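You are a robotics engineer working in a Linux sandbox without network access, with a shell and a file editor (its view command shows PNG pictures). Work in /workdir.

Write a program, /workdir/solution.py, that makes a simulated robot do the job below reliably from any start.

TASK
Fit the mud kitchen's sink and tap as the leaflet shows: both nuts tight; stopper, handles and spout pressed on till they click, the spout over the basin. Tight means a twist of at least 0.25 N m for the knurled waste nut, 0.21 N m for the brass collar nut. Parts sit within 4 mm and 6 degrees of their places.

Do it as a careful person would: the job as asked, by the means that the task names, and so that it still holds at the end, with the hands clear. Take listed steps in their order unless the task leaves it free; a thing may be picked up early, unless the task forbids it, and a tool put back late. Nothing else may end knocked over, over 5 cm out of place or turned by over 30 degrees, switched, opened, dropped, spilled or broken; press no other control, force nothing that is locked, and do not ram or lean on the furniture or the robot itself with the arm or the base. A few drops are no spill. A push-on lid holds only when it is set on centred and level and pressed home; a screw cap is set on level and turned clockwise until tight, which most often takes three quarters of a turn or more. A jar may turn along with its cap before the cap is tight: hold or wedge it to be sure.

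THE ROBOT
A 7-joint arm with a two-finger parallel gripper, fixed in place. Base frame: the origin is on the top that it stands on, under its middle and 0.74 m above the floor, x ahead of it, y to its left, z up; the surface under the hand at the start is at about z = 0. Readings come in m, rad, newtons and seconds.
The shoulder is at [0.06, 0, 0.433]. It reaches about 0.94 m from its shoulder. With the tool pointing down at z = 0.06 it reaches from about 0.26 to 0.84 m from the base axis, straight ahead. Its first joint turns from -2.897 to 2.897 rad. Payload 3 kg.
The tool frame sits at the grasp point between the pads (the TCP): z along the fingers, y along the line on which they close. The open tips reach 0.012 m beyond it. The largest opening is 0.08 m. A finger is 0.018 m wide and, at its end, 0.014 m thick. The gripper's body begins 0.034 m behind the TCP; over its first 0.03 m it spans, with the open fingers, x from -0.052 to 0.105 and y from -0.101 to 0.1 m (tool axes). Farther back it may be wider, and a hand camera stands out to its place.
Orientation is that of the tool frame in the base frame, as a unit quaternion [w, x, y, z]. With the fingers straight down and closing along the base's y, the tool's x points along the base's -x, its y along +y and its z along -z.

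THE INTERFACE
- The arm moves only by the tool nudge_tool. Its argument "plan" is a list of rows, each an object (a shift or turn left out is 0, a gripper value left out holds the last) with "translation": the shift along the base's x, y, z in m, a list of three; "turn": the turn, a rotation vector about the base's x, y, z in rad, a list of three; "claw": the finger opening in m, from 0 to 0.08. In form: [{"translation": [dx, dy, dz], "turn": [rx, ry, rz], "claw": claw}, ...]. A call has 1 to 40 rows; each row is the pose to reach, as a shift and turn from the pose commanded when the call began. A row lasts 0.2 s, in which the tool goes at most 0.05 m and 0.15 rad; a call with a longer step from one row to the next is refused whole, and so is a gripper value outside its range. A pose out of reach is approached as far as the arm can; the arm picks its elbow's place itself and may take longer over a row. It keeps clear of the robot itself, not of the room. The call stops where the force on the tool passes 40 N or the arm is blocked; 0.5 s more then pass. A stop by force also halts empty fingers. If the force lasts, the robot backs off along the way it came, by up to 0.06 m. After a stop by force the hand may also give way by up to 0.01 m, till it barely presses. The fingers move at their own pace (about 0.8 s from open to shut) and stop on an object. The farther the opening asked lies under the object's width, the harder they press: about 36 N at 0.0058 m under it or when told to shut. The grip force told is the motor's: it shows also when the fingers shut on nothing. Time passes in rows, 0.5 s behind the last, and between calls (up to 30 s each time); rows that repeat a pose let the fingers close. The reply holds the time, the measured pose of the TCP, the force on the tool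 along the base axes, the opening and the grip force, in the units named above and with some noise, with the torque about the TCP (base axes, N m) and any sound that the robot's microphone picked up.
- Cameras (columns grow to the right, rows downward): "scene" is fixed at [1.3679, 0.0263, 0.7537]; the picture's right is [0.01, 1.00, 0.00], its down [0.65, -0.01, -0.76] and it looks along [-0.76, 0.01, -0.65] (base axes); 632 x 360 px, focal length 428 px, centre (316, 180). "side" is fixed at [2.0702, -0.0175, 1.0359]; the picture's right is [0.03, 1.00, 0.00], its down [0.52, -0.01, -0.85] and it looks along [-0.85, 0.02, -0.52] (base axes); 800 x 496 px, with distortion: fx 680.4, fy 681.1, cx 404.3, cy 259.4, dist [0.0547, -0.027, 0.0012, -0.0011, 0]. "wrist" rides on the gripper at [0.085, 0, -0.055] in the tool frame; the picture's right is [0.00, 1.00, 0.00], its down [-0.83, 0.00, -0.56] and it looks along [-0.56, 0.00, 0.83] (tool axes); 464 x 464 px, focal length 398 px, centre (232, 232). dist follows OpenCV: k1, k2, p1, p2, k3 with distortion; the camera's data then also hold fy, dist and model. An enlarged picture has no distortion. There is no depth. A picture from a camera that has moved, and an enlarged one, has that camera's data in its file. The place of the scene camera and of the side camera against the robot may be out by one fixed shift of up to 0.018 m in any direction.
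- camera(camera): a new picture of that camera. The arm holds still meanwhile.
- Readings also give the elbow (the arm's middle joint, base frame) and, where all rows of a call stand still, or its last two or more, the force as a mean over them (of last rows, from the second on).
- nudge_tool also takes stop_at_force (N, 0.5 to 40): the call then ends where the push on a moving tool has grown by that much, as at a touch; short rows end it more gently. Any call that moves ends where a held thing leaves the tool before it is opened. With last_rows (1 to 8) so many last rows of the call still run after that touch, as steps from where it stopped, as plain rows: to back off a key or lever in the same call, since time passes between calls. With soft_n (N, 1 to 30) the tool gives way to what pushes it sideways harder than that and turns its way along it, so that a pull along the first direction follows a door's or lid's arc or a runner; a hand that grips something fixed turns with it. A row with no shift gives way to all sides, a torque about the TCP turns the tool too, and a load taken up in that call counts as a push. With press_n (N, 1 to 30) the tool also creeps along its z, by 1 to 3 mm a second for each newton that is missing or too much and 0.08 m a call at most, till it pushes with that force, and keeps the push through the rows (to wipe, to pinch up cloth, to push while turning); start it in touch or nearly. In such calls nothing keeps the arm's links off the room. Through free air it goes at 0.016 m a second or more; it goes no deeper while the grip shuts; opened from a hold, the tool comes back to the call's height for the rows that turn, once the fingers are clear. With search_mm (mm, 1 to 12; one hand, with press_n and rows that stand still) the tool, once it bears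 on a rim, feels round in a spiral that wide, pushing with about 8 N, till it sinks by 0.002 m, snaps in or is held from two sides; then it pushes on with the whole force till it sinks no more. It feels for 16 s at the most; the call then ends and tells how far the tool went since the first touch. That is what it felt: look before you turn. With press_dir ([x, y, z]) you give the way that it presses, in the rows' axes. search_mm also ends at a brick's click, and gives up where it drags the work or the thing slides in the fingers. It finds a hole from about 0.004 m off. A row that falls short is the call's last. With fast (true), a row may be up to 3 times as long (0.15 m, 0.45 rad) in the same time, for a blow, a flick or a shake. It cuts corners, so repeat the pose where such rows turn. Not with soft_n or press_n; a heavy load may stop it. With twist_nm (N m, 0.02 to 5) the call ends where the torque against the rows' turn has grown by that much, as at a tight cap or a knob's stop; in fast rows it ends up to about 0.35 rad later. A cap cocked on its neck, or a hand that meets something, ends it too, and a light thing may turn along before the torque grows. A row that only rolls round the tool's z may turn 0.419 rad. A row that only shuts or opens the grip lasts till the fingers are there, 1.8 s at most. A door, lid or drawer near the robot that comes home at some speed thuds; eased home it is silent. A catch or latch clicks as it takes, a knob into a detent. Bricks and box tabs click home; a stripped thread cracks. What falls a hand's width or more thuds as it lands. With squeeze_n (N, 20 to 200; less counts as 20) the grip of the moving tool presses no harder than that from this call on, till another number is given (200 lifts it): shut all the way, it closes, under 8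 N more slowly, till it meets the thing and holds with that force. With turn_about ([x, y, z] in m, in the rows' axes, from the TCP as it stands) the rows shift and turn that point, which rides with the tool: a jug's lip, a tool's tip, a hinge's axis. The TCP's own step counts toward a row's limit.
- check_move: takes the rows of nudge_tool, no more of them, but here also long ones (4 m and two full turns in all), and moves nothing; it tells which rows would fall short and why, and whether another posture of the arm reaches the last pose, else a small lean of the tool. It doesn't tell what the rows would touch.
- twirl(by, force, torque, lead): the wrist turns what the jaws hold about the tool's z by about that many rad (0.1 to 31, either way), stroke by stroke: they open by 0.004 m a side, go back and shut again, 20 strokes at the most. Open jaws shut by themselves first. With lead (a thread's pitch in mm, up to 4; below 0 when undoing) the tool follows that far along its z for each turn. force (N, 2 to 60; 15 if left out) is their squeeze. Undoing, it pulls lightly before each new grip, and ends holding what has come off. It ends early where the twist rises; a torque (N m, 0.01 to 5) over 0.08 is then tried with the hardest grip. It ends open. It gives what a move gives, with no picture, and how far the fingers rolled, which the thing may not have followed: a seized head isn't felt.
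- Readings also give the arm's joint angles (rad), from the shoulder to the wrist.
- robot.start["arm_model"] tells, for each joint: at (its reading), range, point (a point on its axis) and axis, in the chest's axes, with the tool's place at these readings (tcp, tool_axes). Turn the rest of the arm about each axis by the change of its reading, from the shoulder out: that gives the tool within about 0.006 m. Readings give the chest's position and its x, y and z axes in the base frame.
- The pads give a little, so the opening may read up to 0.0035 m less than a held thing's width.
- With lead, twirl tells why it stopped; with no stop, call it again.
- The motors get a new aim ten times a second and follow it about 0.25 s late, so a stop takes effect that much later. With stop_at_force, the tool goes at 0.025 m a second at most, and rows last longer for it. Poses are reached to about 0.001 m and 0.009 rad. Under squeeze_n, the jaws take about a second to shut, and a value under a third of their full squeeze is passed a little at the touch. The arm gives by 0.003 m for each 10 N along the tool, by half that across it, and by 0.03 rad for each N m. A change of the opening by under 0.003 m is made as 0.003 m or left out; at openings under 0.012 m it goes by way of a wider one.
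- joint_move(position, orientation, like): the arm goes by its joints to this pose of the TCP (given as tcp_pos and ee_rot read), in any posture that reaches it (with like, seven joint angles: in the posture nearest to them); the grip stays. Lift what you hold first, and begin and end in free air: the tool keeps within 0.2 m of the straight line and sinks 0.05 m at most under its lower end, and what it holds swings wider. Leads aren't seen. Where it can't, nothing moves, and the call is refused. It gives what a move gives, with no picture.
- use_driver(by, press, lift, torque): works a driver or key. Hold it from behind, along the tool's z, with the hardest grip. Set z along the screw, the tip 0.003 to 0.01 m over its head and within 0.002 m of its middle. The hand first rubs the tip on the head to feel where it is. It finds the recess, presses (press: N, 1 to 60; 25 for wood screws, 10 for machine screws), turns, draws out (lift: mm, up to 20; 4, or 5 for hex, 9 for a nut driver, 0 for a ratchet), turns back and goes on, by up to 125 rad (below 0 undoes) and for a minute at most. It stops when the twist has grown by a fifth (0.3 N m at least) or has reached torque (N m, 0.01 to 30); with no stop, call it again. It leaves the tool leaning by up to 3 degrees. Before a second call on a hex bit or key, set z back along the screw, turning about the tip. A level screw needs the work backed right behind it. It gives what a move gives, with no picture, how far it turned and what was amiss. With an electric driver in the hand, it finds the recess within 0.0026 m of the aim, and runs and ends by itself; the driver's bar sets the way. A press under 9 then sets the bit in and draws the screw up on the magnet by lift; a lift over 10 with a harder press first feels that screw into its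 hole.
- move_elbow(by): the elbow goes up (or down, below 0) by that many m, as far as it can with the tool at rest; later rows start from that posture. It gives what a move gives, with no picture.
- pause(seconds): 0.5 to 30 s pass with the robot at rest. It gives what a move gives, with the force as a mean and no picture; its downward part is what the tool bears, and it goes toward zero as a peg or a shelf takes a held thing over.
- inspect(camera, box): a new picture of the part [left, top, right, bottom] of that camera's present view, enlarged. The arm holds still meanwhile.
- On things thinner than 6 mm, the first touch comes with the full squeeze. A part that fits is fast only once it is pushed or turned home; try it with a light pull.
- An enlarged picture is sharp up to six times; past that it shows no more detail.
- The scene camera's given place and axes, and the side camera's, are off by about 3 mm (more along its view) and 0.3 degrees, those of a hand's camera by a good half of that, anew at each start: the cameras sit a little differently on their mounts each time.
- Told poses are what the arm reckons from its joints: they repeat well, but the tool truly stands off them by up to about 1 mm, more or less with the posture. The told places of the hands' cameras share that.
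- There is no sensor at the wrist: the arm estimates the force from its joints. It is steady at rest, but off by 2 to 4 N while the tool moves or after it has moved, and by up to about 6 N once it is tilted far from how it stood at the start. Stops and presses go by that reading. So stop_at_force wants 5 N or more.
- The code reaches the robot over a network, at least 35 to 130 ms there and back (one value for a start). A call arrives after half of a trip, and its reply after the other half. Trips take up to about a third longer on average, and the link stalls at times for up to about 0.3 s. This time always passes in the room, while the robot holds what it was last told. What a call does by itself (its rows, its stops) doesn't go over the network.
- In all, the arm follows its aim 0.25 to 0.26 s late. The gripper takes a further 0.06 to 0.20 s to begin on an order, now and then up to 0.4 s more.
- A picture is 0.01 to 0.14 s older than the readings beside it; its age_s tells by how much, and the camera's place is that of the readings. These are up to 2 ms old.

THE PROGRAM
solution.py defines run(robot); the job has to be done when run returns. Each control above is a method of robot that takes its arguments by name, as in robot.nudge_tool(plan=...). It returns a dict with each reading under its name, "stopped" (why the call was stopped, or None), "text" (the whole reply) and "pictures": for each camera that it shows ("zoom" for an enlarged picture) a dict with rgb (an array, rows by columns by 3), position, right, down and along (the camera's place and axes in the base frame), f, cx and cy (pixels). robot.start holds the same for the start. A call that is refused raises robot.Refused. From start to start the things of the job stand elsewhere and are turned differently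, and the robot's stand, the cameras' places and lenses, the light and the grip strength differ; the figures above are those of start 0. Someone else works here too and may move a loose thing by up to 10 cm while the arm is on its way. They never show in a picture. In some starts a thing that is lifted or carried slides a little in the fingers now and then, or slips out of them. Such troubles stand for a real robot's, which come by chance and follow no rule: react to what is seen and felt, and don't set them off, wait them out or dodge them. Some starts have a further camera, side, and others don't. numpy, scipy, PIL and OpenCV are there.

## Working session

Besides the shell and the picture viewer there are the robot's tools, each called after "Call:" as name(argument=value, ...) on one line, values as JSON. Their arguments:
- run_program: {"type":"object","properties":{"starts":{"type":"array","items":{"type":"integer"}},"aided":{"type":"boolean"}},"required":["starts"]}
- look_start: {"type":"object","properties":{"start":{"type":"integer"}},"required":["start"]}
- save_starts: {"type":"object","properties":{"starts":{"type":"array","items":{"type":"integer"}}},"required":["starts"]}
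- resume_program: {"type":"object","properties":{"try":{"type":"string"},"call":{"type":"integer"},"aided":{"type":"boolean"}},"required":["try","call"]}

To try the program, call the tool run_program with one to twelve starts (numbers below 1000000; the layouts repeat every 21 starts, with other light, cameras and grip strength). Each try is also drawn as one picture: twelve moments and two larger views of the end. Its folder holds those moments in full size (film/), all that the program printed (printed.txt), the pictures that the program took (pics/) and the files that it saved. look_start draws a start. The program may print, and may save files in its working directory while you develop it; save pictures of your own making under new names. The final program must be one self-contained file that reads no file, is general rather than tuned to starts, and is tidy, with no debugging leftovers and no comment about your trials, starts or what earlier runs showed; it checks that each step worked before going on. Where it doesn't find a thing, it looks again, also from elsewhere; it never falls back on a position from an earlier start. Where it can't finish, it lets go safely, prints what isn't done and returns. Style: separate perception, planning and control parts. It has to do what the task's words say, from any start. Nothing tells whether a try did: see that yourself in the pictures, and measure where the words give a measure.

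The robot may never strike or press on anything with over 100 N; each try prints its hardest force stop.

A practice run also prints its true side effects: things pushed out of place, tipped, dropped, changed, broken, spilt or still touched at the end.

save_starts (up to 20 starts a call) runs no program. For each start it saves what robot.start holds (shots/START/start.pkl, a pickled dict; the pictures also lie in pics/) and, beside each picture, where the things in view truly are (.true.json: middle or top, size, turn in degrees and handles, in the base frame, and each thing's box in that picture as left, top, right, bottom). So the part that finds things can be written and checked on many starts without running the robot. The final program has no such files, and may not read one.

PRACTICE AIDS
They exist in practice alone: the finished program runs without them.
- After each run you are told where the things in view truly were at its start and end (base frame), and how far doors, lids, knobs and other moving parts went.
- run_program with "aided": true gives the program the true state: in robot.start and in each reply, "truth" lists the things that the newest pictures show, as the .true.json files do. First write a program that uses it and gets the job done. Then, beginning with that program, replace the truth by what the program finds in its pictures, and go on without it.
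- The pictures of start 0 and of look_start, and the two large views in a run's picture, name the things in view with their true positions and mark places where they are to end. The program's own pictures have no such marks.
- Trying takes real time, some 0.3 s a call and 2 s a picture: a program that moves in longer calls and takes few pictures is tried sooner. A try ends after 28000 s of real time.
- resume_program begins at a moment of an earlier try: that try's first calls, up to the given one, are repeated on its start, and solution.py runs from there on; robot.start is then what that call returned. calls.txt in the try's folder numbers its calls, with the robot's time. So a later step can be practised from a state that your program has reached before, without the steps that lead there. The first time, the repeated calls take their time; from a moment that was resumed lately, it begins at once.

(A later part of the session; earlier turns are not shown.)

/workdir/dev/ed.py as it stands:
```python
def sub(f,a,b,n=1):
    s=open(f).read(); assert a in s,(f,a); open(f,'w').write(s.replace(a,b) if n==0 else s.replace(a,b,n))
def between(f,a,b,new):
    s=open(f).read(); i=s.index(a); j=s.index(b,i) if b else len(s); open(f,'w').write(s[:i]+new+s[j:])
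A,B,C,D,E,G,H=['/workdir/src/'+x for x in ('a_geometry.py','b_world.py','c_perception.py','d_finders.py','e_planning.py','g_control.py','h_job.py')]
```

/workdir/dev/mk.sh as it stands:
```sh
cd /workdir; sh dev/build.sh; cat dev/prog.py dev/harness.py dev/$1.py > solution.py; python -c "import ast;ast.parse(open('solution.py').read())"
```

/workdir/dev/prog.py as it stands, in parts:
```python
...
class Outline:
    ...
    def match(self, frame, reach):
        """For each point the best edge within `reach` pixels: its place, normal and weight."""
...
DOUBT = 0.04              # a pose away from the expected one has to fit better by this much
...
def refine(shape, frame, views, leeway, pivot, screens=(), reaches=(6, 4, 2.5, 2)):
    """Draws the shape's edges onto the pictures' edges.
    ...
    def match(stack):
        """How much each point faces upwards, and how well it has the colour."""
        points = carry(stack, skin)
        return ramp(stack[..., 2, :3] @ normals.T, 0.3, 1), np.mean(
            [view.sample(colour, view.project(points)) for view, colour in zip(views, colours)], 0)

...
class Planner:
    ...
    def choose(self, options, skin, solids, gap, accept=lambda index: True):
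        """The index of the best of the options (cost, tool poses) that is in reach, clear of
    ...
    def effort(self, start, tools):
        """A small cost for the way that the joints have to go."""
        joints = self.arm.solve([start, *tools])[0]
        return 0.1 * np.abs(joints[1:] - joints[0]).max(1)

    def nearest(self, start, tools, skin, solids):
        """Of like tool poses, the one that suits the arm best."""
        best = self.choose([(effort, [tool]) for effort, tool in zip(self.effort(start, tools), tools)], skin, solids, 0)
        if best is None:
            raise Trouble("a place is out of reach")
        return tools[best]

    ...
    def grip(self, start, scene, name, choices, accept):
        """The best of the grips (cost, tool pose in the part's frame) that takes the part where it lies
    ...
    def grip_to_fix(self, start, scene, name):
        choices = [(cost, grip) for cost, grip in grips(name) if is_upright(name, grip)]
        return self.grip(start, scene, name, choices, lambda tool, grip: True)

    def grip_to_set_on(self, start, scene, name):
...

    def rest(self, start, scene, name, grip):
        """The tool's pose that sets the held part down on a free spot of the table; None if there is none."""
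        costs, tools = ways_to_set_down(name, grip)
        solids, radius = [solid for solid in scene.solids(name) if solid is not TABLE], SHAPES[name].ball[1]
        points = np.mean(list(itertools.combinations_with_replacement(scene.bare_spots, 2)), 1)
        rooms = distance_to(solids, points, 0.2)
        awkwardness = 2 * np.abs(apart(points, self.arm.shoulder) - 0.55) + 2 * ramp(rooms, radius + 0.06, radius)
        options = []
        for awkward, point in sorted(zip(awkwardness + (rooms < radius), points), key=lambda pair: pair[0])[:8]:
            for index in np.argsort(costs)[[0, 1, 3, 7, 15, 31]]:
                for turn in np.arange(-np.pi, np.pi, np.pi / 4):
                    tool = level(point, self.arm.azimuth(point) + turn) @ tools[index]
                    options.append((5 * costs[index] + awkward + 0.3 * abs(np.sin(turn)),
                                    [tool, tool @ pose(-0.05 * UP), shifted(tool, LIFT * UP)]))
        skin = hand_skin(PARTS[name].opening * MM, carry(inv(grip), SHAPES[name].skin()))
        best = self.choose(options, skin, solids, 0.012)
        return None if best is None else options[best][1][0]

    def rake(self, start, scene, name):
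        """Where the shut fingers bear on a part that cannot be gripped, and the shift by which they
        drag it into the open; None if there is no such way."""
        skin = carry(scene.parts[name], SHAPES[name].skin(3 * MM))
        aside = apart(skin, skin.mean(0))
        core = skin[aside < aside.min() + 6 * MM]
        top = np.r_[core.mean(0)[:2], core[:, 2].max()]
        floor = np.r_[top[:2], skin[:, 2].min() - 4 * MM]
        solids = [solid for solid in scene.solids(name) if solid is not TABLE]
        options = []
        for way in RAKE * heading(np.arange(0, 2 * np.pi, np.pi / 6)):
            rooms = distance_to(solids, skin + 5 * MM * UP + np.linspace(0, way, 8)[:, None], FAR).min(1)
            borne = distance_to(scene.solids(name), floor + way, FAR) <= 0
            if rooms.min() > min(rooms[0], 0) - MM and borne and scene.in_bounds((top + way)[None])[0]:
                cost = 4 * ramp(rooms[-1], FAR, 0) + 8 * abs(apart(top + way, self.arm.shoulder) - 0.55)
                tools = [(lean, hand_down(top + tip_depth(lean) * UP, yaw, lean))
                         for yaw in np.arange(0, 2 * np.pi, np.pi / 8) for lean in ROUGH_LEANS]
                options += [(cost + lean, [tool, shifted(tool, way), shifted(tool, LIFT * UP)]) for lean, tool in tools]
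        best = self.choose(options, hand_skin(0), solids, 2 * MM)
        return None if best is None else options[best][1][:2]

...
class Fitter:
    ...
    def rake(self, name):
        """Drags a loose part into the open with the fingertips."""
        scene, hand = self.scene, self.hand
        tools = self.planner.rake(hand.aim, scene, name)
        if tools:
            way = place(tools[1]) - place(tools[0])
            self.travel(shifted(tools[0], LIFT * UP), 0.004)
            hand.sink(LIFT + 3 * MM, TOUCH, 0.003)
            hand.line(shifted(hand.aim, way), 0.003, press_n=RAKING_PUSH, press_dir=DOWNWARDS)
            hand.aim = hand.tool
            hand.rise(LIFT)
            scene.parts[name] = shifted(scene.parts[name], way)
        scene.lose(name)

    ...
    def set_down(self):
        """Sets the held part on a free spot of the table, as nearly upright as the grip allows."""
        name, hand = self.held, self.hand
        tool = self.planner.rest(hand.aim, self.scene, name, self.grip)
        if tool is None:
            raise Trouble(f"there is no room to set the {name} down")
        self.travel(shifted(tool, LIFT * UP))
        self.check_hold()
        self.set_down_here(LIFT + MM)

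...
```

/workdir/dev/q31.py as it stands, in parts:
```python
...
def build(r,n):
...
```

View /workdir/runs/067_start45/film.png

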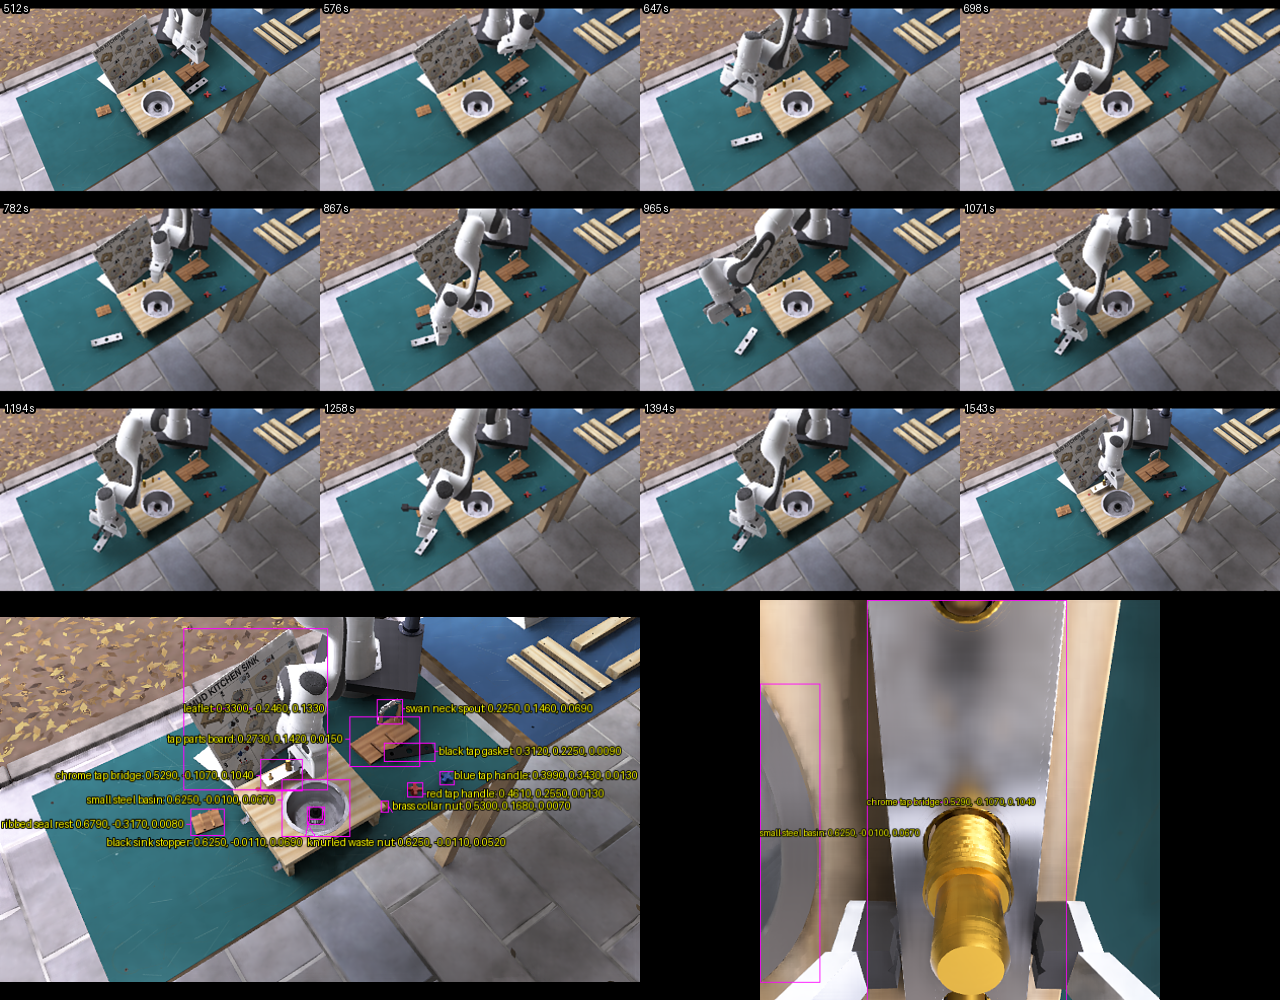

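```bash
cd /workdir; cat > dev/final.sh <<'EOF'
cd /workdir; sh dev/build.sh; python - <<'PY'
import re,ast
src=open('dev/prog.py').read()
out=''.join(l for l in src.splitlines(True) if not re.match(r'\s*note\(',l))
ast.parse(out); open('dev/final.py','w').write(out)
tree=ast.parse(out)
used={n.id for n in ast.walk(tree) if isinstance(n,ast.Name) and isinstance(n.ctx,ast.Load)}|{n.attr for n in ast.walk(tree) if isinstance(n,ast.Attribute) and isinstance(n.ctx,ast.Load)}|set(re.findall(r'"(\w+)"',out))
defs=[n.name for n in ast.walk(tree) if isinstance(n,(ast.FunctionDef,ast.ClassDef))]
defs+=[t.id for n in tree.body if isinstance(n,ast.Assign) for x in n.targets for t in ast.walk(x) if isinstance(t,ast.Name)]
defs+=[n.attr for n in ast.walk(tree) if isinstance(n,ast.Attribute) and isinstance(n.ctx,ast.Store)]
defs+=[(a.asname or a.name).split('.')[0] for n in tree.body if isinstance(n,(ast.Import,ast.ImportFrom)) for a in n.names]
print('unused:',sorted({d for d in defs if d not in used and not d.startswith('__') and d!='run'}))
for f in ast.walk(tree):
    if isinstance(f,ast.FunctionDef):
        st={n.id for n in ast.walk(f) if isinstance(n,ast.Name) and isinstance(n.ctx,ast.Store)}|{a.arg for a in f.args.args}
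        ld={n.id for n in ast.walk(f) if isinstance(n,ast.Name) and isinstance(n.ctx,ast.Load)}
        u=st-ld-{'_','self'}
        if u: print('unused in',f.name,u)
print('long:',[i+1 for i,l in enumerate(out.splitlines()) if len(l)>120],'lines',out.count('\n'),'note' in out)
PY
EOF
sh dev/final.sh; cat src/a_geometry.py
```

```text
unused: []
unused in rest {'start'}
unused in rake {'start'}
long: [665, 1348] lines 2144 False
"""Fits the mud kitchen's sink and tap in the order of the leaflet.

Geometry    poses, solids and the shapes of the parts, the worktop and the robot
Perception  finds shapes in the wrist camera's pictures, by colour first and then by edges
Planning    chooses grips, viewpoints and paths that are in reach and clear of things
Control     moves the arm and the fingers and takes the pictures
The job     the steps of the leaflet, each one checked before the next begins

Poses are 4 x 4 matrices; units are metres, radians and newtons unless a name says otherwise.
"""
import itertools
from dataclasses import dataclass, field
from functools import cached_property

import cv2
import numpy as np
from scipy.ndimage import gaussian_filter1d
from scipy.optimize import least_squares
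from scipy.spatial.transform import Rotation

# ======================================================================================
# Geometry
# ======================================================================================

MM = 0.001
EX, EY, UP = np.eye(3)
inv = np.linalg.inv
norm = np.linalg.norm


class Trouble(Exception):
    """Something did not go as planned; the step may look afresh and try again."""


def pose(shift=(0, 0, 0), turn=(0, 0, 0)):
    matrix = np.eye(4)
    matrix[:3, :3] = cv2.Rodrigues(np.array(turn, float))[0]
    matrix[:3, 3] = shift
    return matrix


def poses(changes):
    """A stack of poses from rows of six numbers: a shift and a turn."""
    matrices = np.tile(np.eye(4), (len(changes), 1, 1))
    matrices[:, :3, :3], matrices[:, :3, 3] = Rotation.from_rotvec(changes[:, 3:]).as_matrix(), changes[:, :3]
    return matrices


def level(position, yaw=0.0):
    return pose(position, (0, 0, yaw))


def place(frame):
    return frame[..., :3, 3]


def shifted(frame, shift):
    return pose(shift) @ frame


def carry(frame, points):
    """The points, given in the frame (or in each of a stack of frames), in the outer frame."""
    return points @ np.swapaxes(frame[..., :3, :3], -1, -2) + frame[..., None, :3, 3]


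def spot(frame, x=0.0, y=0.0, z=0.0):
    return (frame @ (x, y, z, 1))[:3]


def turn_between(first, second):
    return Rotation.from_matrix(second[:3, :3] @ first[:3, :3].T).as_rotvec()


def blend(first, second, share):
    """The pose that lies this share of the way from the first to the second."""
    result = pose(turn=share * turn_between(first, second)) @ first
    result[:3, 3] = place(first) + share * (place(second) - place(first))
    return result


def yaw_of(frame):
    return np.arctan2(frame[1, 0], frame[0, 0])


def tilt_of(frame):
    return np.arccos(min(1.0, abs(frame[2, 2])))


def wrap(angle, period=2 * np.pi):
    return (angle + period / 2) % period - period / 2


def unit(vectors):
    return vectors / np.maximum(norm(vectors, axis=-1, keepdims=True), 1e-12)


def heading(angle):
    return np.stack([np.cos(angle), np.sin(angle), np.zeros_like(angle)], -1)


def apart(first, second):
    """The level distance between two points."""
    return norm((np.asarray(first) - second)[..., :2], axis=-1)


def hand_down(position, yaw=0.0, pitch=0.0, roll=0.0):
    """A tool pose with the fingers down and the camera looking along the yaw.

    Pitch leans the hand away from its camera's side, roll leans it towards a finger."""
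    upright = level(position, yaw) @ np.diag([-1.0, 1, -1, 1])
    return upright @ pose(turn=(roll, 0, 0)) @ pose(turn=(0, pitch, 0))


@dataclass
class Solid:
    """A box, widened all round its z axis by a radius and drilled along it by a bore."""
    low: np.ndarray
    high: np.ndarray
    radius: float = 0.0
    bore: float = 0.0
    frame: np.ndarray = field(default_factory=pose)

    def at(self, frame):
        return Solid(self.low, self.high, self.radius, self.bore, frame @ self.frame)

    def ball(self):
        """The middle and the radius of a ball that holds the solid."""
        half = (self.high - self.low) / 2
        return spot(self.frame, *(self.low + half)), np.hypot(norm(half[:2]) + self.radius, half[2])

    def corners(self):
        rim = self.radius * heading(np.arange(12) * np.pi / 6)
        corners = np.array(list(itertools.product(*zip(self.low, self.high))))
        return carry(self.frame, (corners[:, None] + rim).reshape(-1, 3))

    def distance(self, points):
        local = (points - place(self.frame)) @ self.frame[:3, :3]
        x, y, z = np.moveaxis(np.maximum(self.low - local, local - self.high), -1, 0)
        side = np.hypot(x.clip(0), y.clip(0)) + np.maximum(x, y).clip(max=0) - self.radius
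        if self.bore:
            side = np.maximum(side, self.bore - np.hypot(local[..., 0], local[..., 1]))
        return np.hypot(side.clip(0), z.clip(0)) + np.maximum(side, z).clip(max=0)

    def skin(self, pitch):
        """Points on the solid, about a pitch apart."""
        def span(low, high):
            return np.linspace(low, high, 1 + int(np.ceil((high - low) / pitch)))

        if self.radius:
            rings = [r * heading(span(0, 2 * np.pi * r) / r) for r in span(max(self.bore, MM), self.radius)]
            points = np.vstack([np.vstack(rings) + z * UP for z in span(self.low[2], self.high[2])])
        else:
            points = np.array(list(itertools.product(*map(span, self.low, self.high))))
        points = carry(self.frame, points)
        return points[np.abs(self.distance(points)) < 0.1 * MM]


def box(xs, ys, zs, bore=0.0):
    """A box from three ranges in mm."""
    low, high = np.sort([xs, ys, zs]).T * MM
    return Solid(low, high, bore=bore * MM)


def drum(radius, zs, bore=0.0, at=(0, 0)):
    """An upright cylinder or ring, in mm."""
    return Solid(UP * zs[0] * MM, UP * zs[1] * MM, radius * MM, bore * MM, pose(np.r_[at, 0] * MM))


def rod(radius, start, end):
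    """A cylinder between two points, in mm."""
    along = np.subtract(end, start)
    turn = Rotation.align_vectors([along], [UP])[0].as_rotvec()
    return drum(radius, (0, norm(along))).at(pose(np.multiply(start, MM), turn))


def distance_to(solids, points, within):
    """Each point's distance from the nearest solid, as far as it lies under `within`."""
    flat = points.reshape(-1, 3)
    nearest = np.full(len(flat), float(within))
    low, high = flat.min(0), flat.max(0)
    for solid in solids:
        middle, reach = solid.ball()
        if norm(middle - middle.clip(low, high)) < reach + within:
            near = np.flatnonzero(((flat - middle) ** 2).sum(1) < (reach + within) ** 2)
            nearest[near] = np.minimum(nearest[near], solid.distance(flat[near]))
    return nearest.reshape(points.shape[:-1])


# An edge is a list of rows: a point, the direction there and, for a tube's outline, its radius.

def circle(radius, z, at=(0, 0), tube=0.0):
    angles = np.linspace(0, 2 * np.pi, int(np.clip(4 * radius, 24, 120)), endpoint=False)
    return np.c_[(radius * heading(angles) + (*at, z)) * MM, heading(angles + np.pi / 2), 0 * angles + tube * MM]


def line(*corners, tube=0.0, pitch=3.0):
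    rows = []
    for start, end in zip(corners, corners[1:]):
        along = np.subtract(end, start)
        count = int(np.clip(norm(along) / pitch, 1, 40))
        rows += [[*(start + along * (i + 0.5) / count) * MM, *unit(along), tube * MM] for i in range(count)]
    return np.array(rows)


def frame_edges(xs, ys, z, tube=0.0):
    return line(*[(xs[i], ys[j], z) for i, j in ((0, 0), (1, 0), (1, 1), (0, 1), (0, 0))], tube=tube)


@dataclass
class Shape:
    """What a thing looks like, with the origin in the middle of its foot."""
    solids: list
    edges: list
    colour: str = ""
    top: float = 0.0          # height of the face that shows its colour
    period: float = 0.0       # the turn after which it looks the same; 0 for round things
    reversible: bool = False  # it is the same either way up

    def solids_at(self, frame):
        return [solid.at(frame) for solid in self.solids]

    def edges_at(self, frame):
        return [np.c_[carry(frame, rows[:, :3]), rows[:, 3:6] @ frame[:3, :3].T, rows[:, 6]] for rows in self.edges]

    def skin(self, pitch=8 * MM):
        return np.vstack([solid.skin(pitch) for solid in self.solids])

    def surface(self, count):
        """So many points spread over the outside, and the outward directions there."""
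        skin = self.skin(2 * MM)
        skin = skin[np.random.default_rng(0).permutation(len(skin))[:8 * count]]
        probes = skin[:, None] + 0.3 * MM * np.vstack([np.eye(3), -np.eye(3)])
        depths = distance_to(self.solids, probes, MM)
        outer = depths.max(1) > 0.15 * MM
        return skin[outer][:count], unit(depths[:, :3] - depths[:, 3:])[outer][:count]

    @cached_property
    def ball(self):
        """The shape's middle, and how far it reaches from there."""
        skin = self.skin()
        middle = (skin.min(0) + skin.max(0)) / 2
        return middle, norm(skin - middle, axis=1).max()

    def squared(self, frame):
        """Of the poses that look the same, one with z upwards and, if it is round, with y level."""
        if self.reversible and frame[2, 2] < 0:
            frame = frame @ pose(self.top * UP, np.pi * EX)
        if not self.period:
            frame = frame @ level((0, 0, 0), np.arctan2(frame[2, 1], frame[2, 0]))
        return frame
```

```bash
cd /workdir; cat src/c_perception.py; sed -n '1,/^class Scene/p' src/d_finders.py
```

```text
# ======================================================================================
# Perception
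# ======================================================================================

def ramp(value, low, high):
    return np.clip((value - low) / (high - low), 0, 1)


class View:
    """A wrist picture with the tool's pose; `mount` is the camera's pose on the tool."""

    def __init__(self, picture, tool, opening, mount):
        self.rgb = picture["rgb"]
        self.focal, self.centre = picture["f"], np.array([picture["cx"], picture["cy"]])
        self.tool, self.opening, self.camera = tool, opening, tool @ mount
        self.size = np.array(self.rgb.shape[1::-1])
        self.tone = cv2.GaussianBlur(np.log(self.rgb.astype(np.float32) + 25), (0, 0), 0.7)

    def project(self, points, camera=None):
        camera = self.camera if camera is None else camera
        local = (points - place(camera)) @ camera[:3, :3]
        return self.centre + self.focal * local[..., :2] / np.maximum(local[..., 2:], MM)

    def holds(self, pixels, border=3):
        return ((pixels > border) & (pixels < self.size - border)).all(-1)

    def on_level(self, pixels, height):
        """The points at that height which the pixels show."""
        rays = np.insert((pixels - self.centre) / self.focal, 2, 1, axis=-1) @ self.camera[:3, :3].T
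        return place(self.camera) + rays * (height - self.camera[2, 3]) / np.minimum(rays[..., 2:], -0.1)

    def pixel_size(self, points):
        return norm(points - place(self.camera), axis=-1) / self.focal

    @staticmethod
    def sample(image, pixels):
        """The image's values at a two-dimensional array of pixel places."""
        return cv2.remap(image, (pixels - 0.5).astype(np.float32), None, cv2.INTER_LINEAR,
                         borderMode=cv2.BORDER_REPLICATE)

    def sees(self, points, solids):
        """Which of the points lie in the picture and are not hidden by solids or fingers."""
        rays = unit(place(self.camera) - points)
        steps = np.r_[0, 0.5, np.arange(2, 30, 2), np.arange(30, 150, 4)] * MM
        way = points[:, None] + steps[:, None] * rays[:, None]
        hidden = (distance_to(solids, way, MM) < -0.2 * MM).any(1)
        pixels = self.project(points)
        return self.holds(pixels) & ~hidden & (self.sample(self.finger_mask(), pixels[None])[0] < 0.1)

    def covered(self, solids, frame):
        """The pixels that the solids of a thing at that pose cover."""
        mask = np.zeros(self.rgb.shape[:2], np.uint8)
        for solid in solids:
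            corners = carry(frame, solid.corners())
            if carry(inv(self.camera), corners)[:, 2].min() > 0:
                cv2.fillConvexPoly(mask, cv2.convexHull(self.project(corners).clip(-9000, 9000).astype(np.int32)), 1)
        return cv2.dilate(mask, np.ones((5, 5))) > 0

    def foreign(self, things):
        """How much each pixel differs from the usual tone of the known thing that it shows, from 0 to 1."""
        tone = self.tone - 0.85 * self.tone.mean(-1, keepdims=True)
        result, left = np.ones(tone.shape[:2], np.float32), np.ones(tone.shape[:2], bool)
        for solids in sorted(things, key=lambda solids: -max(solid.corners()[:, 2].max() for solid in solids)):
            area = self.covered(solids, pose()) & left
            if area.any():
                result[area] = ramp(norm(tone[area] - np.median(tone[area], 0), axis=1), 0.1, 0.22)
                left &= ~area
        return result

    def finger_mask(self):
        return self.covered(finger_solids(self.opening), self.tool).astype(np.float32)

    def table_mask(self):
        """The pixels within the table's outline."""
        table = cv2.morphologyEx((self.colour("table") > 0.5).astype(np.uint8), cv2.MORPH_OPEN, np.ones((9, 9)))
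        if table.any():
            cv2.fillConvexPoly(table, cv2.convexHull(cv2.findNonZero(table)), 1)
        return table > 0

    def colour(self, name):
        """How well each pixel matches the named colour, from 0 to 1."""
        rgb = cv2.GaussianBlur(self.rgb.astype(np.float32), (0, 0), 0.6) + 8
        red, blue = np.log(rgb[..., 0] / rgb[..., 1]), np.log(rgb[..., 2] / rgb[..., 1])
        bright = rgb.max(-1)
        plain = ramp(red, -0.42, -0.22) * ramp(red, 0.4, 0.2) * ramp(np.abs(blue), 0.36, 0.2)
        return {
            "red": lambda: ramp(red, 0.45, 0.7),
            "blue": lambda: ramp(blue, 0.22, 0.42),
            "brass": lambda: ramp(blue, -0.2, -0.55) * ramp(red, 0.65, 0.45),
            "steel": lambda: plain * ramp(bright, 45, 75),
            "black": lambda: ramp(red, -0.45, -0.25) * ramp(red, 0.45, 0.25) * ramp(bright, 85, 60),
            "no table": lambda: 1 - self.colour("table"),
            "table": lambda: ramp(red, -0.2, -0.4) * ramp(blue, 0.36, 0.22),
        }[name]().astype(np.float32)


class Outline:
    """The edges of a shape that one view shows, when the shape stands about at a pose."""

    def __init__(self, shape, frame, view, screens=()):
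        rows = np.vstack(shape.edges)
        points, ways, tube = rows[:, :3], rows[:, 3:6], rows[:, 6:]
        side = tube * unit(np.cross(ways, points - place(inv(frame) @ view.camera)))
        both = tube[:, 0] > 0
        points = np.vstack([points + side, (points - side)[both]])
        ways = np.vstack([ways, ways[both]])
        seen = view.sees(carry(frame, points), shape.solids_at(frame) + list(screens))
        self.view, self.points, self.ways = view, points[seen], ways[seen]

    def __len__(self):
        return len(self.points)

    def pixels(self, frame):
        return self.view.project(carry(frame, self.points))

    def normals(self, frame):
        along = unit(self.view.project(carry(frame, self.points + 0.1 * MM * self.ways)) - self.pixels(frame))
        return along[..., ::-1] * (-1, 1)

    def strength(self, frames, gap):
        """How clearly each point lies on an edge (0 to 1), for each of a stack of poses."""
        pixels, normals = self.pixels(frames), gap * self.normals(frames)
        step = norm(self.view.sample(self.view.tone, pixels + normals)
                    - self.view.sample(self.view.tone, pixels - normals), axis=-1)
        return step ** 2 / (step ** 2 + EDGE_STEP ** 2)

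    def match(self, frame, reach):
        """For each point the best edge within `reach` pixels: its place, normal and weight."""
        pixels, normals = self.pixels(frame), self.normals(frame)
        offsets = np.arange(-reach - 2, reach + 2.1, 0.5)
        profile = self.view.sample(self.view.tone, pixels[:, None] + offsets[:, None] * normals[:, None])
        slope = 6 * norm(gaussian_filter1d(profile, 1.2, axis=1, order=1, mode="nearest"), axis=-1)
        peaks = (slope[:, 1:-1] > slope[:, :-2]) & (slope[:, 1:-1] >= slope[:, 2:])
        merit = peaks * np.sqrt(slope[:, 1:-1]) * np.exp(-(offsets[1:-1] / reach) ** 2)
        rows, best = np.arange(len(self)), merit.argmax(1) + 1
        left, peak, right = (slope[rows, best + k] for k in (-1, 0, 1))
        offset = offsets[best] + (0.25 * (left - right) / np.minimum(left - 2 * peak + right, -1e-6)).clip(-0.5, 0.5)
        weight = peaks[rows, best - 1] * peak ** 2 / (peak ** 2 + EDGE_STEP ** 2)
        return pixels + offset[:, None] * normals, normals, weight


EDGE_STEP = 0.15          # the change of log colour across an edge that counts as half clear
DOUBT = 0.04              # a pose away from the expected one has to fit better by this much


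def outlines_of(shape, frame, views, screens=()):
    return [outline for view in views if len(outline := Outline(shape, frame, view, screens)) >= 12]


def moved(frame, pivot, change):
    """The frame after a shift and a turn (six numbers) in the pivot's axes, about its origin."""
    return pivot @ pose(change[:3], change[3:]) @ inv(pivot) @ frame


def refine(shape, frame, views, leeway, pivot, screens=(), reaches=(6, 4, 2.5, 2)):
    """Draws the shape's edges onto the pictures' edges.

    `leeway` says how far it may well shift and turn in the pivot's axes. Returns the pose
    and the share of its edges that the pictures bear out."""
    leeway = np.asarray(leeway, float)
    free = np.flatnonzero(leeway)
    scaled, support = np.zeros(len(free)), 0.0

    def frame_at(values):
        change = np.zeros(6)
        change[free] = values * leeway[free]
        return moved(frame, pivot, change)

    outlines = outlines_of(shape, frame, views, screens)
    if not outlines:
        return frame, 0.0
    for reach in reaches:
        found = [outline.match(frame_at(scaled), reach) for outline in outlines]
        targets, normals, weights = (np.concatenate(column) for column in zip(*found))

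        def misses(values):
            pixels = np.concatenate([outline.pixels(frame_at(values)) for outline in outlines])
            return ((pixels - targets) * normals).sum(1)

        slopes = np.array([(misses(scaled + 0.01 * e) - misses(scaled)) / 0.01 for e in np.eye(len(free))])
        for _ in range(3):
            miss = misses(scaled)
            trust = weights / (1 + (miss / (0.4 * reach)) ** 2) ** 2 * 30 * len(outlines) / len(miss)
            scaled = scaled - np.linalg.solve((slopes * trust) @ slopes.T + np.eye(len(free)),
                                              (slopes * trust) @ miss + scaled)
        support = np.mean(weights * ramp(np.abs(misses(scaled)), 2.5, 1.2))
    return frame_at(scaled), support


def climb(merit, frames, pivot, spread, shares, tries=50):
    """Moves each of the poses uphill by random steps about the pivot, which is given in their frame.

    The steps are the spread times one share after another. Returns the poses, the best first."""
    random, rows = np.random.default_rng(0), np.arange(len(frames))
    for share in shares:
        steps = random.normal(size=(tries, 6)) * spread * share
        steps[0] = 0
        tried = frames[:, None] @ (pivot @ poses(steps) @ inv(pivot))
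        merits = merit(tried.reshape(-1, 4, 4), share).reshape(-1, tries)
        frames = tried[rows, merits.argmax(1)]
    return frames[np.argsort(-merits.max(1))]


def distinct(frames, alike, count):
    """The first few of the poses of which no two are alike."""
    chosen = []
    for frame in frames:
        if not any(alike(frame, other) for other in chosen):
            chosen.append(frame)
        if len(chosen) == count:
            break
    return np.array(chosen)


def fit(shape, frame, views, leeway, pivot=None, screens=(), search=None):
    """Like `refine`, after a search among the poses out to `search` either way. A round thing is not spun."""
    pivot = level(place(frame), yaw_of(frame)) if pivot is None else pivot
    shows = np.r_[1.0, 1, 1, (np.abs(frame[:3, 2] @ pivot[:3, :3]) < 0.85) | bool(shape.period)]
    leeway, search = shows * leeway, shows * (leeway if search is None else search)
    outlines = outlines_of(shape, frame, views, screens)
    if not outlines:
        return frame, 0.0
    points = outlines[0].points
    pixel = outlines[0].view.pixel_size(carry(frame, points.mean(0)))[0]
    frames = pivot @ poses(np.random.default_rng(0).uniform(-search, search, (2000, 6))) @ inv(pivot) @ frame
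    span = np.median(norm(outlines[0].pixels(frames) - outlines[0].pixels(frame), axis=-1))

    def merit(stack, share):
        return sum(outline.strength(stack, np.clip(share * span, 1.2, 5)).mean(1) for outline in outlines)

    def alike(first, second):
        return norm(carry(first, points) - carry(second, points), axis=1).mean() < 2 * pixel

    frames = distinct(frames[np.argsort(-merit(frames, 0.2))], alike, 12)
    frames = climb(merit, frames, inv(frame) @ pivot, search, np.geomspace(0.2, 0.02, 8))
    unmoved, support = refine(shape, frame, views, leeway, pivot, screens, (3, 2.5, 2))
    results = [refine(shape, start, views, leeway, pivot, screens, (3, 2.5, 2))
               for start in distinct(frames, alike, 4)]
    best, most = max(results, key=lambda result: result[1])
    return (unmoved, support) if most < support + DOUBT else refine(shape, best, views, leeway, pivot, screens, (2.5, 2))


def find_worktop(view):
    """The worktop's pose from its red and blue dots, or None."""
    def dots(colour):
        _, _, stats, middles = cv2.connectedComponentsWithStats((view.colour(colour) > 0.4).astype(np.uint8))
        points = view.on_level(middles + 0.5, DECK * MM)
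        radii = np.sqrt(stats[:, cv2.CC_STAT_AREA] / np.pi) * view.pixel_size(points)
        return points[np.abs(radii / MM - DOT_RADIUS) < 3.5]

    results = []
    for red, blue in itertools.product(dots("red"), dots("blue")):
        if abs(apart(red, blue) / MM - (DOTS["blue"] - DOTS["red"])) < 10:
            yaw = np.arctan2(red[0] - blue[0], blue[1] - red[1])
            frame = level((red + blue) / 2, yaw) @ pose((-STEM_LINE * MM, 0, -DECK * MM))
            results.append(fit(WORKTOP, frame, [view], (0.006, 0.006, 0, 0, 0, 0.03)))
    frame, support = max(results, key=lambda result: result[1], default=(None, 0))
    return frame if support > 0.4 else None


def calibrate(views, worktop, mount):
    """The worktop's pose and the camera's true mount, from views of the worktop all round."""
    leeway = np.array([0.01, 0.01, 0, 0.002, 0.002, 0.03] + [0.004] * 3 + [0.006] * 3)

    def corrected(values):
        return np.array([worktop, mount]) @ poses((values * leeway).reshape(2, 6))

    def misses(values):
        frame, camera = corrected(values)
        return np.concatenate([((o.view.project(carry(frame, o.points), o.view.tool @ camera) - targets)
                                * normals).sum(1) * weights for o, (targets, normals, weights) in found] + [values])

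    values = np.zeros(12)
    for reach in (10, 6, 4, 3, 2, 2):
        frame, camera = corrected(values)
        for view in views:
            view.camera = view.tool @ camera
        found = [(o, o.match(frame, reach)) for o in outlines_of(WORKTOP, frame, views)]
        values = least_squares(misses, values, loss="cauchy", f_scale=reach / 4).x
    return corrected(values)


def find_leaflet(views, worktop):
    """The leaflet stands behind the worktop; it is told by the table's colour round its face."""
    def face(across, up):
        return np.array([(LEAFLET_TOP[0] * u, y, LEAFLET_TOP[1] * u) for y in across for u in up]) * MM

    width, height = np.linspace(-195, 195, 9), np.linspace(0.05, 0.95, 6)
    inner = np.vstack([face(width, (0.05, 0.5, 0.95)), face((-195, 195), height)])
    outer = np.vstack([face(width, (0,)) + 0.015 * EX, face((-225, 225), height)])
    frames = np.array([worktop @ level((x, y, 0), yaw) for x in np.arange(-0.42, -0.15, 0.01)
                       for y in np.arange(-0.22, 0.221, 0.01) for yaw in np.arange(-0.6, 0.61, 0.05)])
    merit = 0
    for view in views:
        table = view.colour("table") - 0.5
        table[view.covered(finger_solids(view.opening), view.tool) | view.covered(WORKTOP.solids, worktop)] = 0
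        table = cv2.copyMakeBorder(table[1:-1, 1:-1], 1, 1, 1, 1, cv2.BORDER_CONSTANT, value=0)
        merit += (view.sample(table, view.project(carry(frames, outer))).mean(1)
                  - view.sample(table, view.project(carry(frames, inner))).mean(1))
    screens = WORKTOP.solids_at(worktop)
    return fit(LEAFLET, frames[np.argmax(merit)], views, (0.012, 0.015, 0, 0, 0, 0.05), screens=screens)


CELL = 2 * MM


def stencils(shape):
    """For each way that the shape may be turned: its area seen from above, and a band round it."""
    skin = shape.skin(CELL)
    reach = apart(skin, 0).max()
    middle = int(reach / CELL) + 8
    for yaw in np.arange(0, min(shape.period, np.pi) or 1e-3, 0.008 / reach):
        area = np.zeros((2 * middle + 1,) * 2, np.float32)
        area[tuple(np.round(carry(level((0, 0, 0), yaw), skin)[:, :2] / CELL).astype(int).T + middle)] = 1
        area = cv2.morphologyEx(area, cv2.MORPH_CLOSE, np.ones((2, 2)), anchor=(0, 0))
        band = cv2.dilate(area, np.ones((11, 11))) - cv2.dilate(area, np.ones((3, 3)))
        yield yaw, area / area.sum(), band / band.sum()


def colour_matches(shape, view, height, possible, count=3):
    """The best places (match, pose) for the shape, standing at that height, going by its colour."""
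    middle = view.on_level(view.centre, height + shape.top)
    steps = np.arange(-0.8, 0.8, CELL / norm(middle - place(view.camera))) * norm(middle - place(view.camera))
    cells = middle + steps[:, None, None] * EX + steps[None, :, None] * EY
    pixels = view.project(cells)
    shown = view.holds(pixels) & (view.sample(view.finger_mask(), pixels) < 0.5)
    colour = view.sample(view.colour(shape.colour), pixels) * shown
    doubt = np.where(shown, colour, 0.5).astype(np.float32)
    yaws, matches = [], []
    for yaw, area, band in stencils(shape):
        yaws.append(yaw)
        matches.append(cv2.filter2D(colour, -1, area) * (1 - cv2.filter2D(doubt, -1, band)) ** 2)
    best, which = np.max(matches, 0) * possible(cells - shape.top * UP), np.argmax(matches, 0)
    results = []
    for _ in range(count):
        cell = np.unravel_index(best.argmax(), best.shape)
        results.append((best[cell], level(cells[cell] - shape.top * UP, yaws[which[cell]])))
        best[apart(cells, cells[cell]) < 0.03] = 0
    return results


def find_part(shape, views, height, screens, possible):
    """The likeliest pose for an upright part, and its merit from 0 to 1."""
    matches = [(match, frame, view) for view in views
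               for match, frame in colour_matches(shape, view, height, possible) if match > 0.15]
    turn = 0.012 / apart(shape.skin(), 0).max() if shape.period else 0
    best = None, 0.0
    for match, frame, view in sorted(matches, key=lambda entry: -entry[0])[:5]:
        for yaw in (0, np.pi) if shape.period > np.pi else (0,):
            found, support = fit(shape, frame @ level((0, 0, 0), yaw), [view], (0.005, 0.005, 0, 0, 0, turn),
                                 screens=screens)
            if (merit := support * np.sqrt(match)) > best[1]:
                best = found, merit
    return best


NEUTRAL = 0.35            # the colour match that speaks neither for a pose nor against it


def patches(view, colour):
    """For each patch of the colour map: its middle pixel, its mask, its width and the side of its area."""
    mask = cv2.morphologyEx((colour > 0.4).astype(np.uint8), cv2.MORPH_OPEN, np.ones((3, 3)))
    mask = cv2.morphologyEx(mask, cv2.MORPH_CLOSE, np.ones((7, 7)))
    count, labels, stats, middles = cv2.connectedComponentsWithStats(mask)
    for label in range(1, count):
        pixel = view.pixel_size(view.on_level(middles[label], 0.04))
        yield middles[label], labels == label, norm(stats[label, 2:4]) * pixel, np.sqrt(stats[label, 4]) * pixel


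def find_lying(shape, target, views, colours, screens, guesses):
    """The pose of a part that lies near the target in whatever way, and its merit from 0 to 1.

    Chrome shows its colour only where it faces the sky. So the upward faces are first brought
    onto as much of the colour as they can cover in all of the views. Then the edges are fitted,
    for the best of these poses and for the guesses."""
    skin, normals = shape.surface(240)
    middle = pose(shape.ball[0])
    levers = np.array([np.sqrt(np.mean(np.cross(skin - place(middle), axis) ** 2) * 3) for axis in np.eye(3)])
    spread = np.r_[1, 1, 1, 1 / levers * (1, 1, bool(shape.period))]

    def match(stack):
        """How much each point faces upwards, and how well it has the colour."""
        points = carry(stack, skin)
        return ramp(stack[..., 2, :3] @ normals.T, 0.3, 1), np.mean(
            [view.sample(colour, view.project(points)) for view, colour in zip(views, colours)], 0)

    def cover(stack, _):
        upward, colour = match(stack)
        under_table = -(stack[:, 2, :3] @ skin.T).min(1) - stack[:, 2, 3] - MM
        return (upward * (colour - NEUTRAL)).mean(1) - 10 * under_table.clip(0)

    def alike(first, second):
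        return distance_to(shape.solids, carry(inv(first) @ second, skin), 0.01).max() < 4 * MM

    tips = [(0, 0, 0), np.pi * EX] + [side * np.pi / 2 * axis for side in (-1, 1) for axis in (EX, EY)]
    turns = [level((0, 0, 0), yaw) @ pose(turn=tip) for tip in tips for yaw in np.arange(0, 2 * np.pi, 0.7)]
    turns += list(poses(np.c_[np.zeros((40, 3)), Rotation.random(40, 0).as_rotvec()]))
    frames = pose(target) @ np.array(turns) @ inv(middle)
    frames = climb(cover, frames, middle, spread * (1, 1, 1, 0, 0, 0), (0.02, 0.01, 0.005), 20)
    frames = climb(cover, frames, middle, spread, np.geomspace(0.007, 0.0007, 12), 20)
    best = None, 0.0
    for frame in [*guesses, *distinct(frames, alike, 14)]:
        frame, support = fit(shape, frame, views, 0.002 * spread, frame @ middle, screens)
        upward, colour = match(frame[None])
        sunk = -distance_to(screens, carry(frame, skin), 0).min()
        merit = support * ramp(np.average(colour, weights=upward), 0.1, 0.7) ** 0.5 * ramp(sunk, 0.012, 0.002)
        if merit > best[1]:
            best = frame, merit
    return best


def colour_share(shape, frame, view, screens=()):
    """How well the part has its colour if it stands at that pose: its top, or the whole of it."""
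    skin = shape.skin(4 * MM)
    skin = skin[view.sees(carry(frame, skin), shape.solids_at(frame) + list(screens))]
    if not len(skin):
        return 0.0
    match = view.sample(view.colour(shape.colour), view.project(carry(frame, skin))[None])[0]
    on_top = np.abs(skin[:, 2] - shape.top) < 2.5 * MM
    return max(match.mean(), match[on_top].mean() if on_top.sum() >= 3 else 0.0)


HOLD_DOUBT = 0.14


def find_held(name, frame, view, screens):
    """The pose of a part that was gripped at that pose, and its support.

    It has stayed put, or slid downwards, or swung round. One picture tells distances badly, so
    each of these has to fit much better than the ones before to be believed."""
    shape, roll = SHAPES[name], 0.12 if name == "spout" else 0.02
    plumb = level(place(view.tool), np.arctan2(-view.tool[0, 1], view.tool[1, 1]))
    if name == "seal":        # it is held by the very tips, so that it cannot slide down and stay
        return fit(SQUEEZED_SEAL, frame @ level((0, 0, 0), yaw_of(inv(frame) @ view.tool)), [view],
                   (0.003, 0.0007, 0.0002, 0.02, 0.02, 0), plumb, screens, (0.007, 0.001, 0, 0.02, 0.03, 0))
    snug, loose = (0.0007, 0.0007, 0.0007, max(0.01, roll / 4), 0.01, 0.01), (0.003, 0.001, 0.003, 0.03, 0.06, 0.02)
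    best, most = refine(shape, frame, [view], snug, plumb, screens, (3, 2.5, 2))
    for leeway, pivot, search in ((snug, plumb, (0.001, 0.001, 0.007, roll, 0.02, 0.02)),
                                  (loose, view.tool, (0.007, 0.001, 0.007, max(0.04, roll), 0.15, 0.03))):
        found, support = fit(shape, frame, [view], leeway, pivot, screens, search)
        best, most = found if support > most + HOLD_DOUBT else best, max(most, support)
    return best, most


class Scene:
```

```bash
cd /workdir/dev; cat > /tmp/ed1.py <<'EOF'
from ed import *
sub(C,"    return (unmoved, support) if most < support + DOUBT else refine(shape, best, views, leeway, pivot, screens, (2.5, 2))",
"    if most < support + DOUBT:\n        return unmoved, support\n    return refine(shape, best, views, leeway, pivot, screens, (2.5, 2))")
sub(E,"""        best = self.choose([(effort, [tool]) for effort, tool in zip(self.effort(start, tools), tools)], skin, solids, 0)
""","""        options = [(effort, [tool]) for effort, tool in zip(self.effort(start, tools), tools)]
        best = self.choose(options, skin, solids, 0)
""")
sub(E,"def rest(self, start, scene, name, grip):","def rest(self, scene, name, grip):")
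sub(E,"def rake(self, start, scene, name):","def rake(self, scene, name):")
sub(E,"""        return self.grip(start, scene, name, choices,
                         lambda tool, grip: self.rest(tool, scene, name, grip) is not None)""","""        return self.grip(start, scene, name, choices, lambda tool, grip: self.rest(scene, name, grip) is not None)""")
sub(H,"self.planner.rest(hand.aim, self.scene, name, self.grip)","self.planner.rest(self.scene, name, self.grip)")
sub(H,"self.planner.rake(hand.aim, scene, name)","self.planner.rake(scene, name)")
sub(H,"""        name, hand = self.held, self.hand
        tool = self.planner.rest(""","""        name = self.held
        tool = self.planner.rest(""")
EOF
PYTHONPATH=. python /tmp/ed1.py; cd ..; sh dev/final.sh; sh dev/mk.sh r1; rm -rf /tmp/src_068; cp -r src /tmp/src_068
```

```text
unused: []
long: [] lines 2146 False
```

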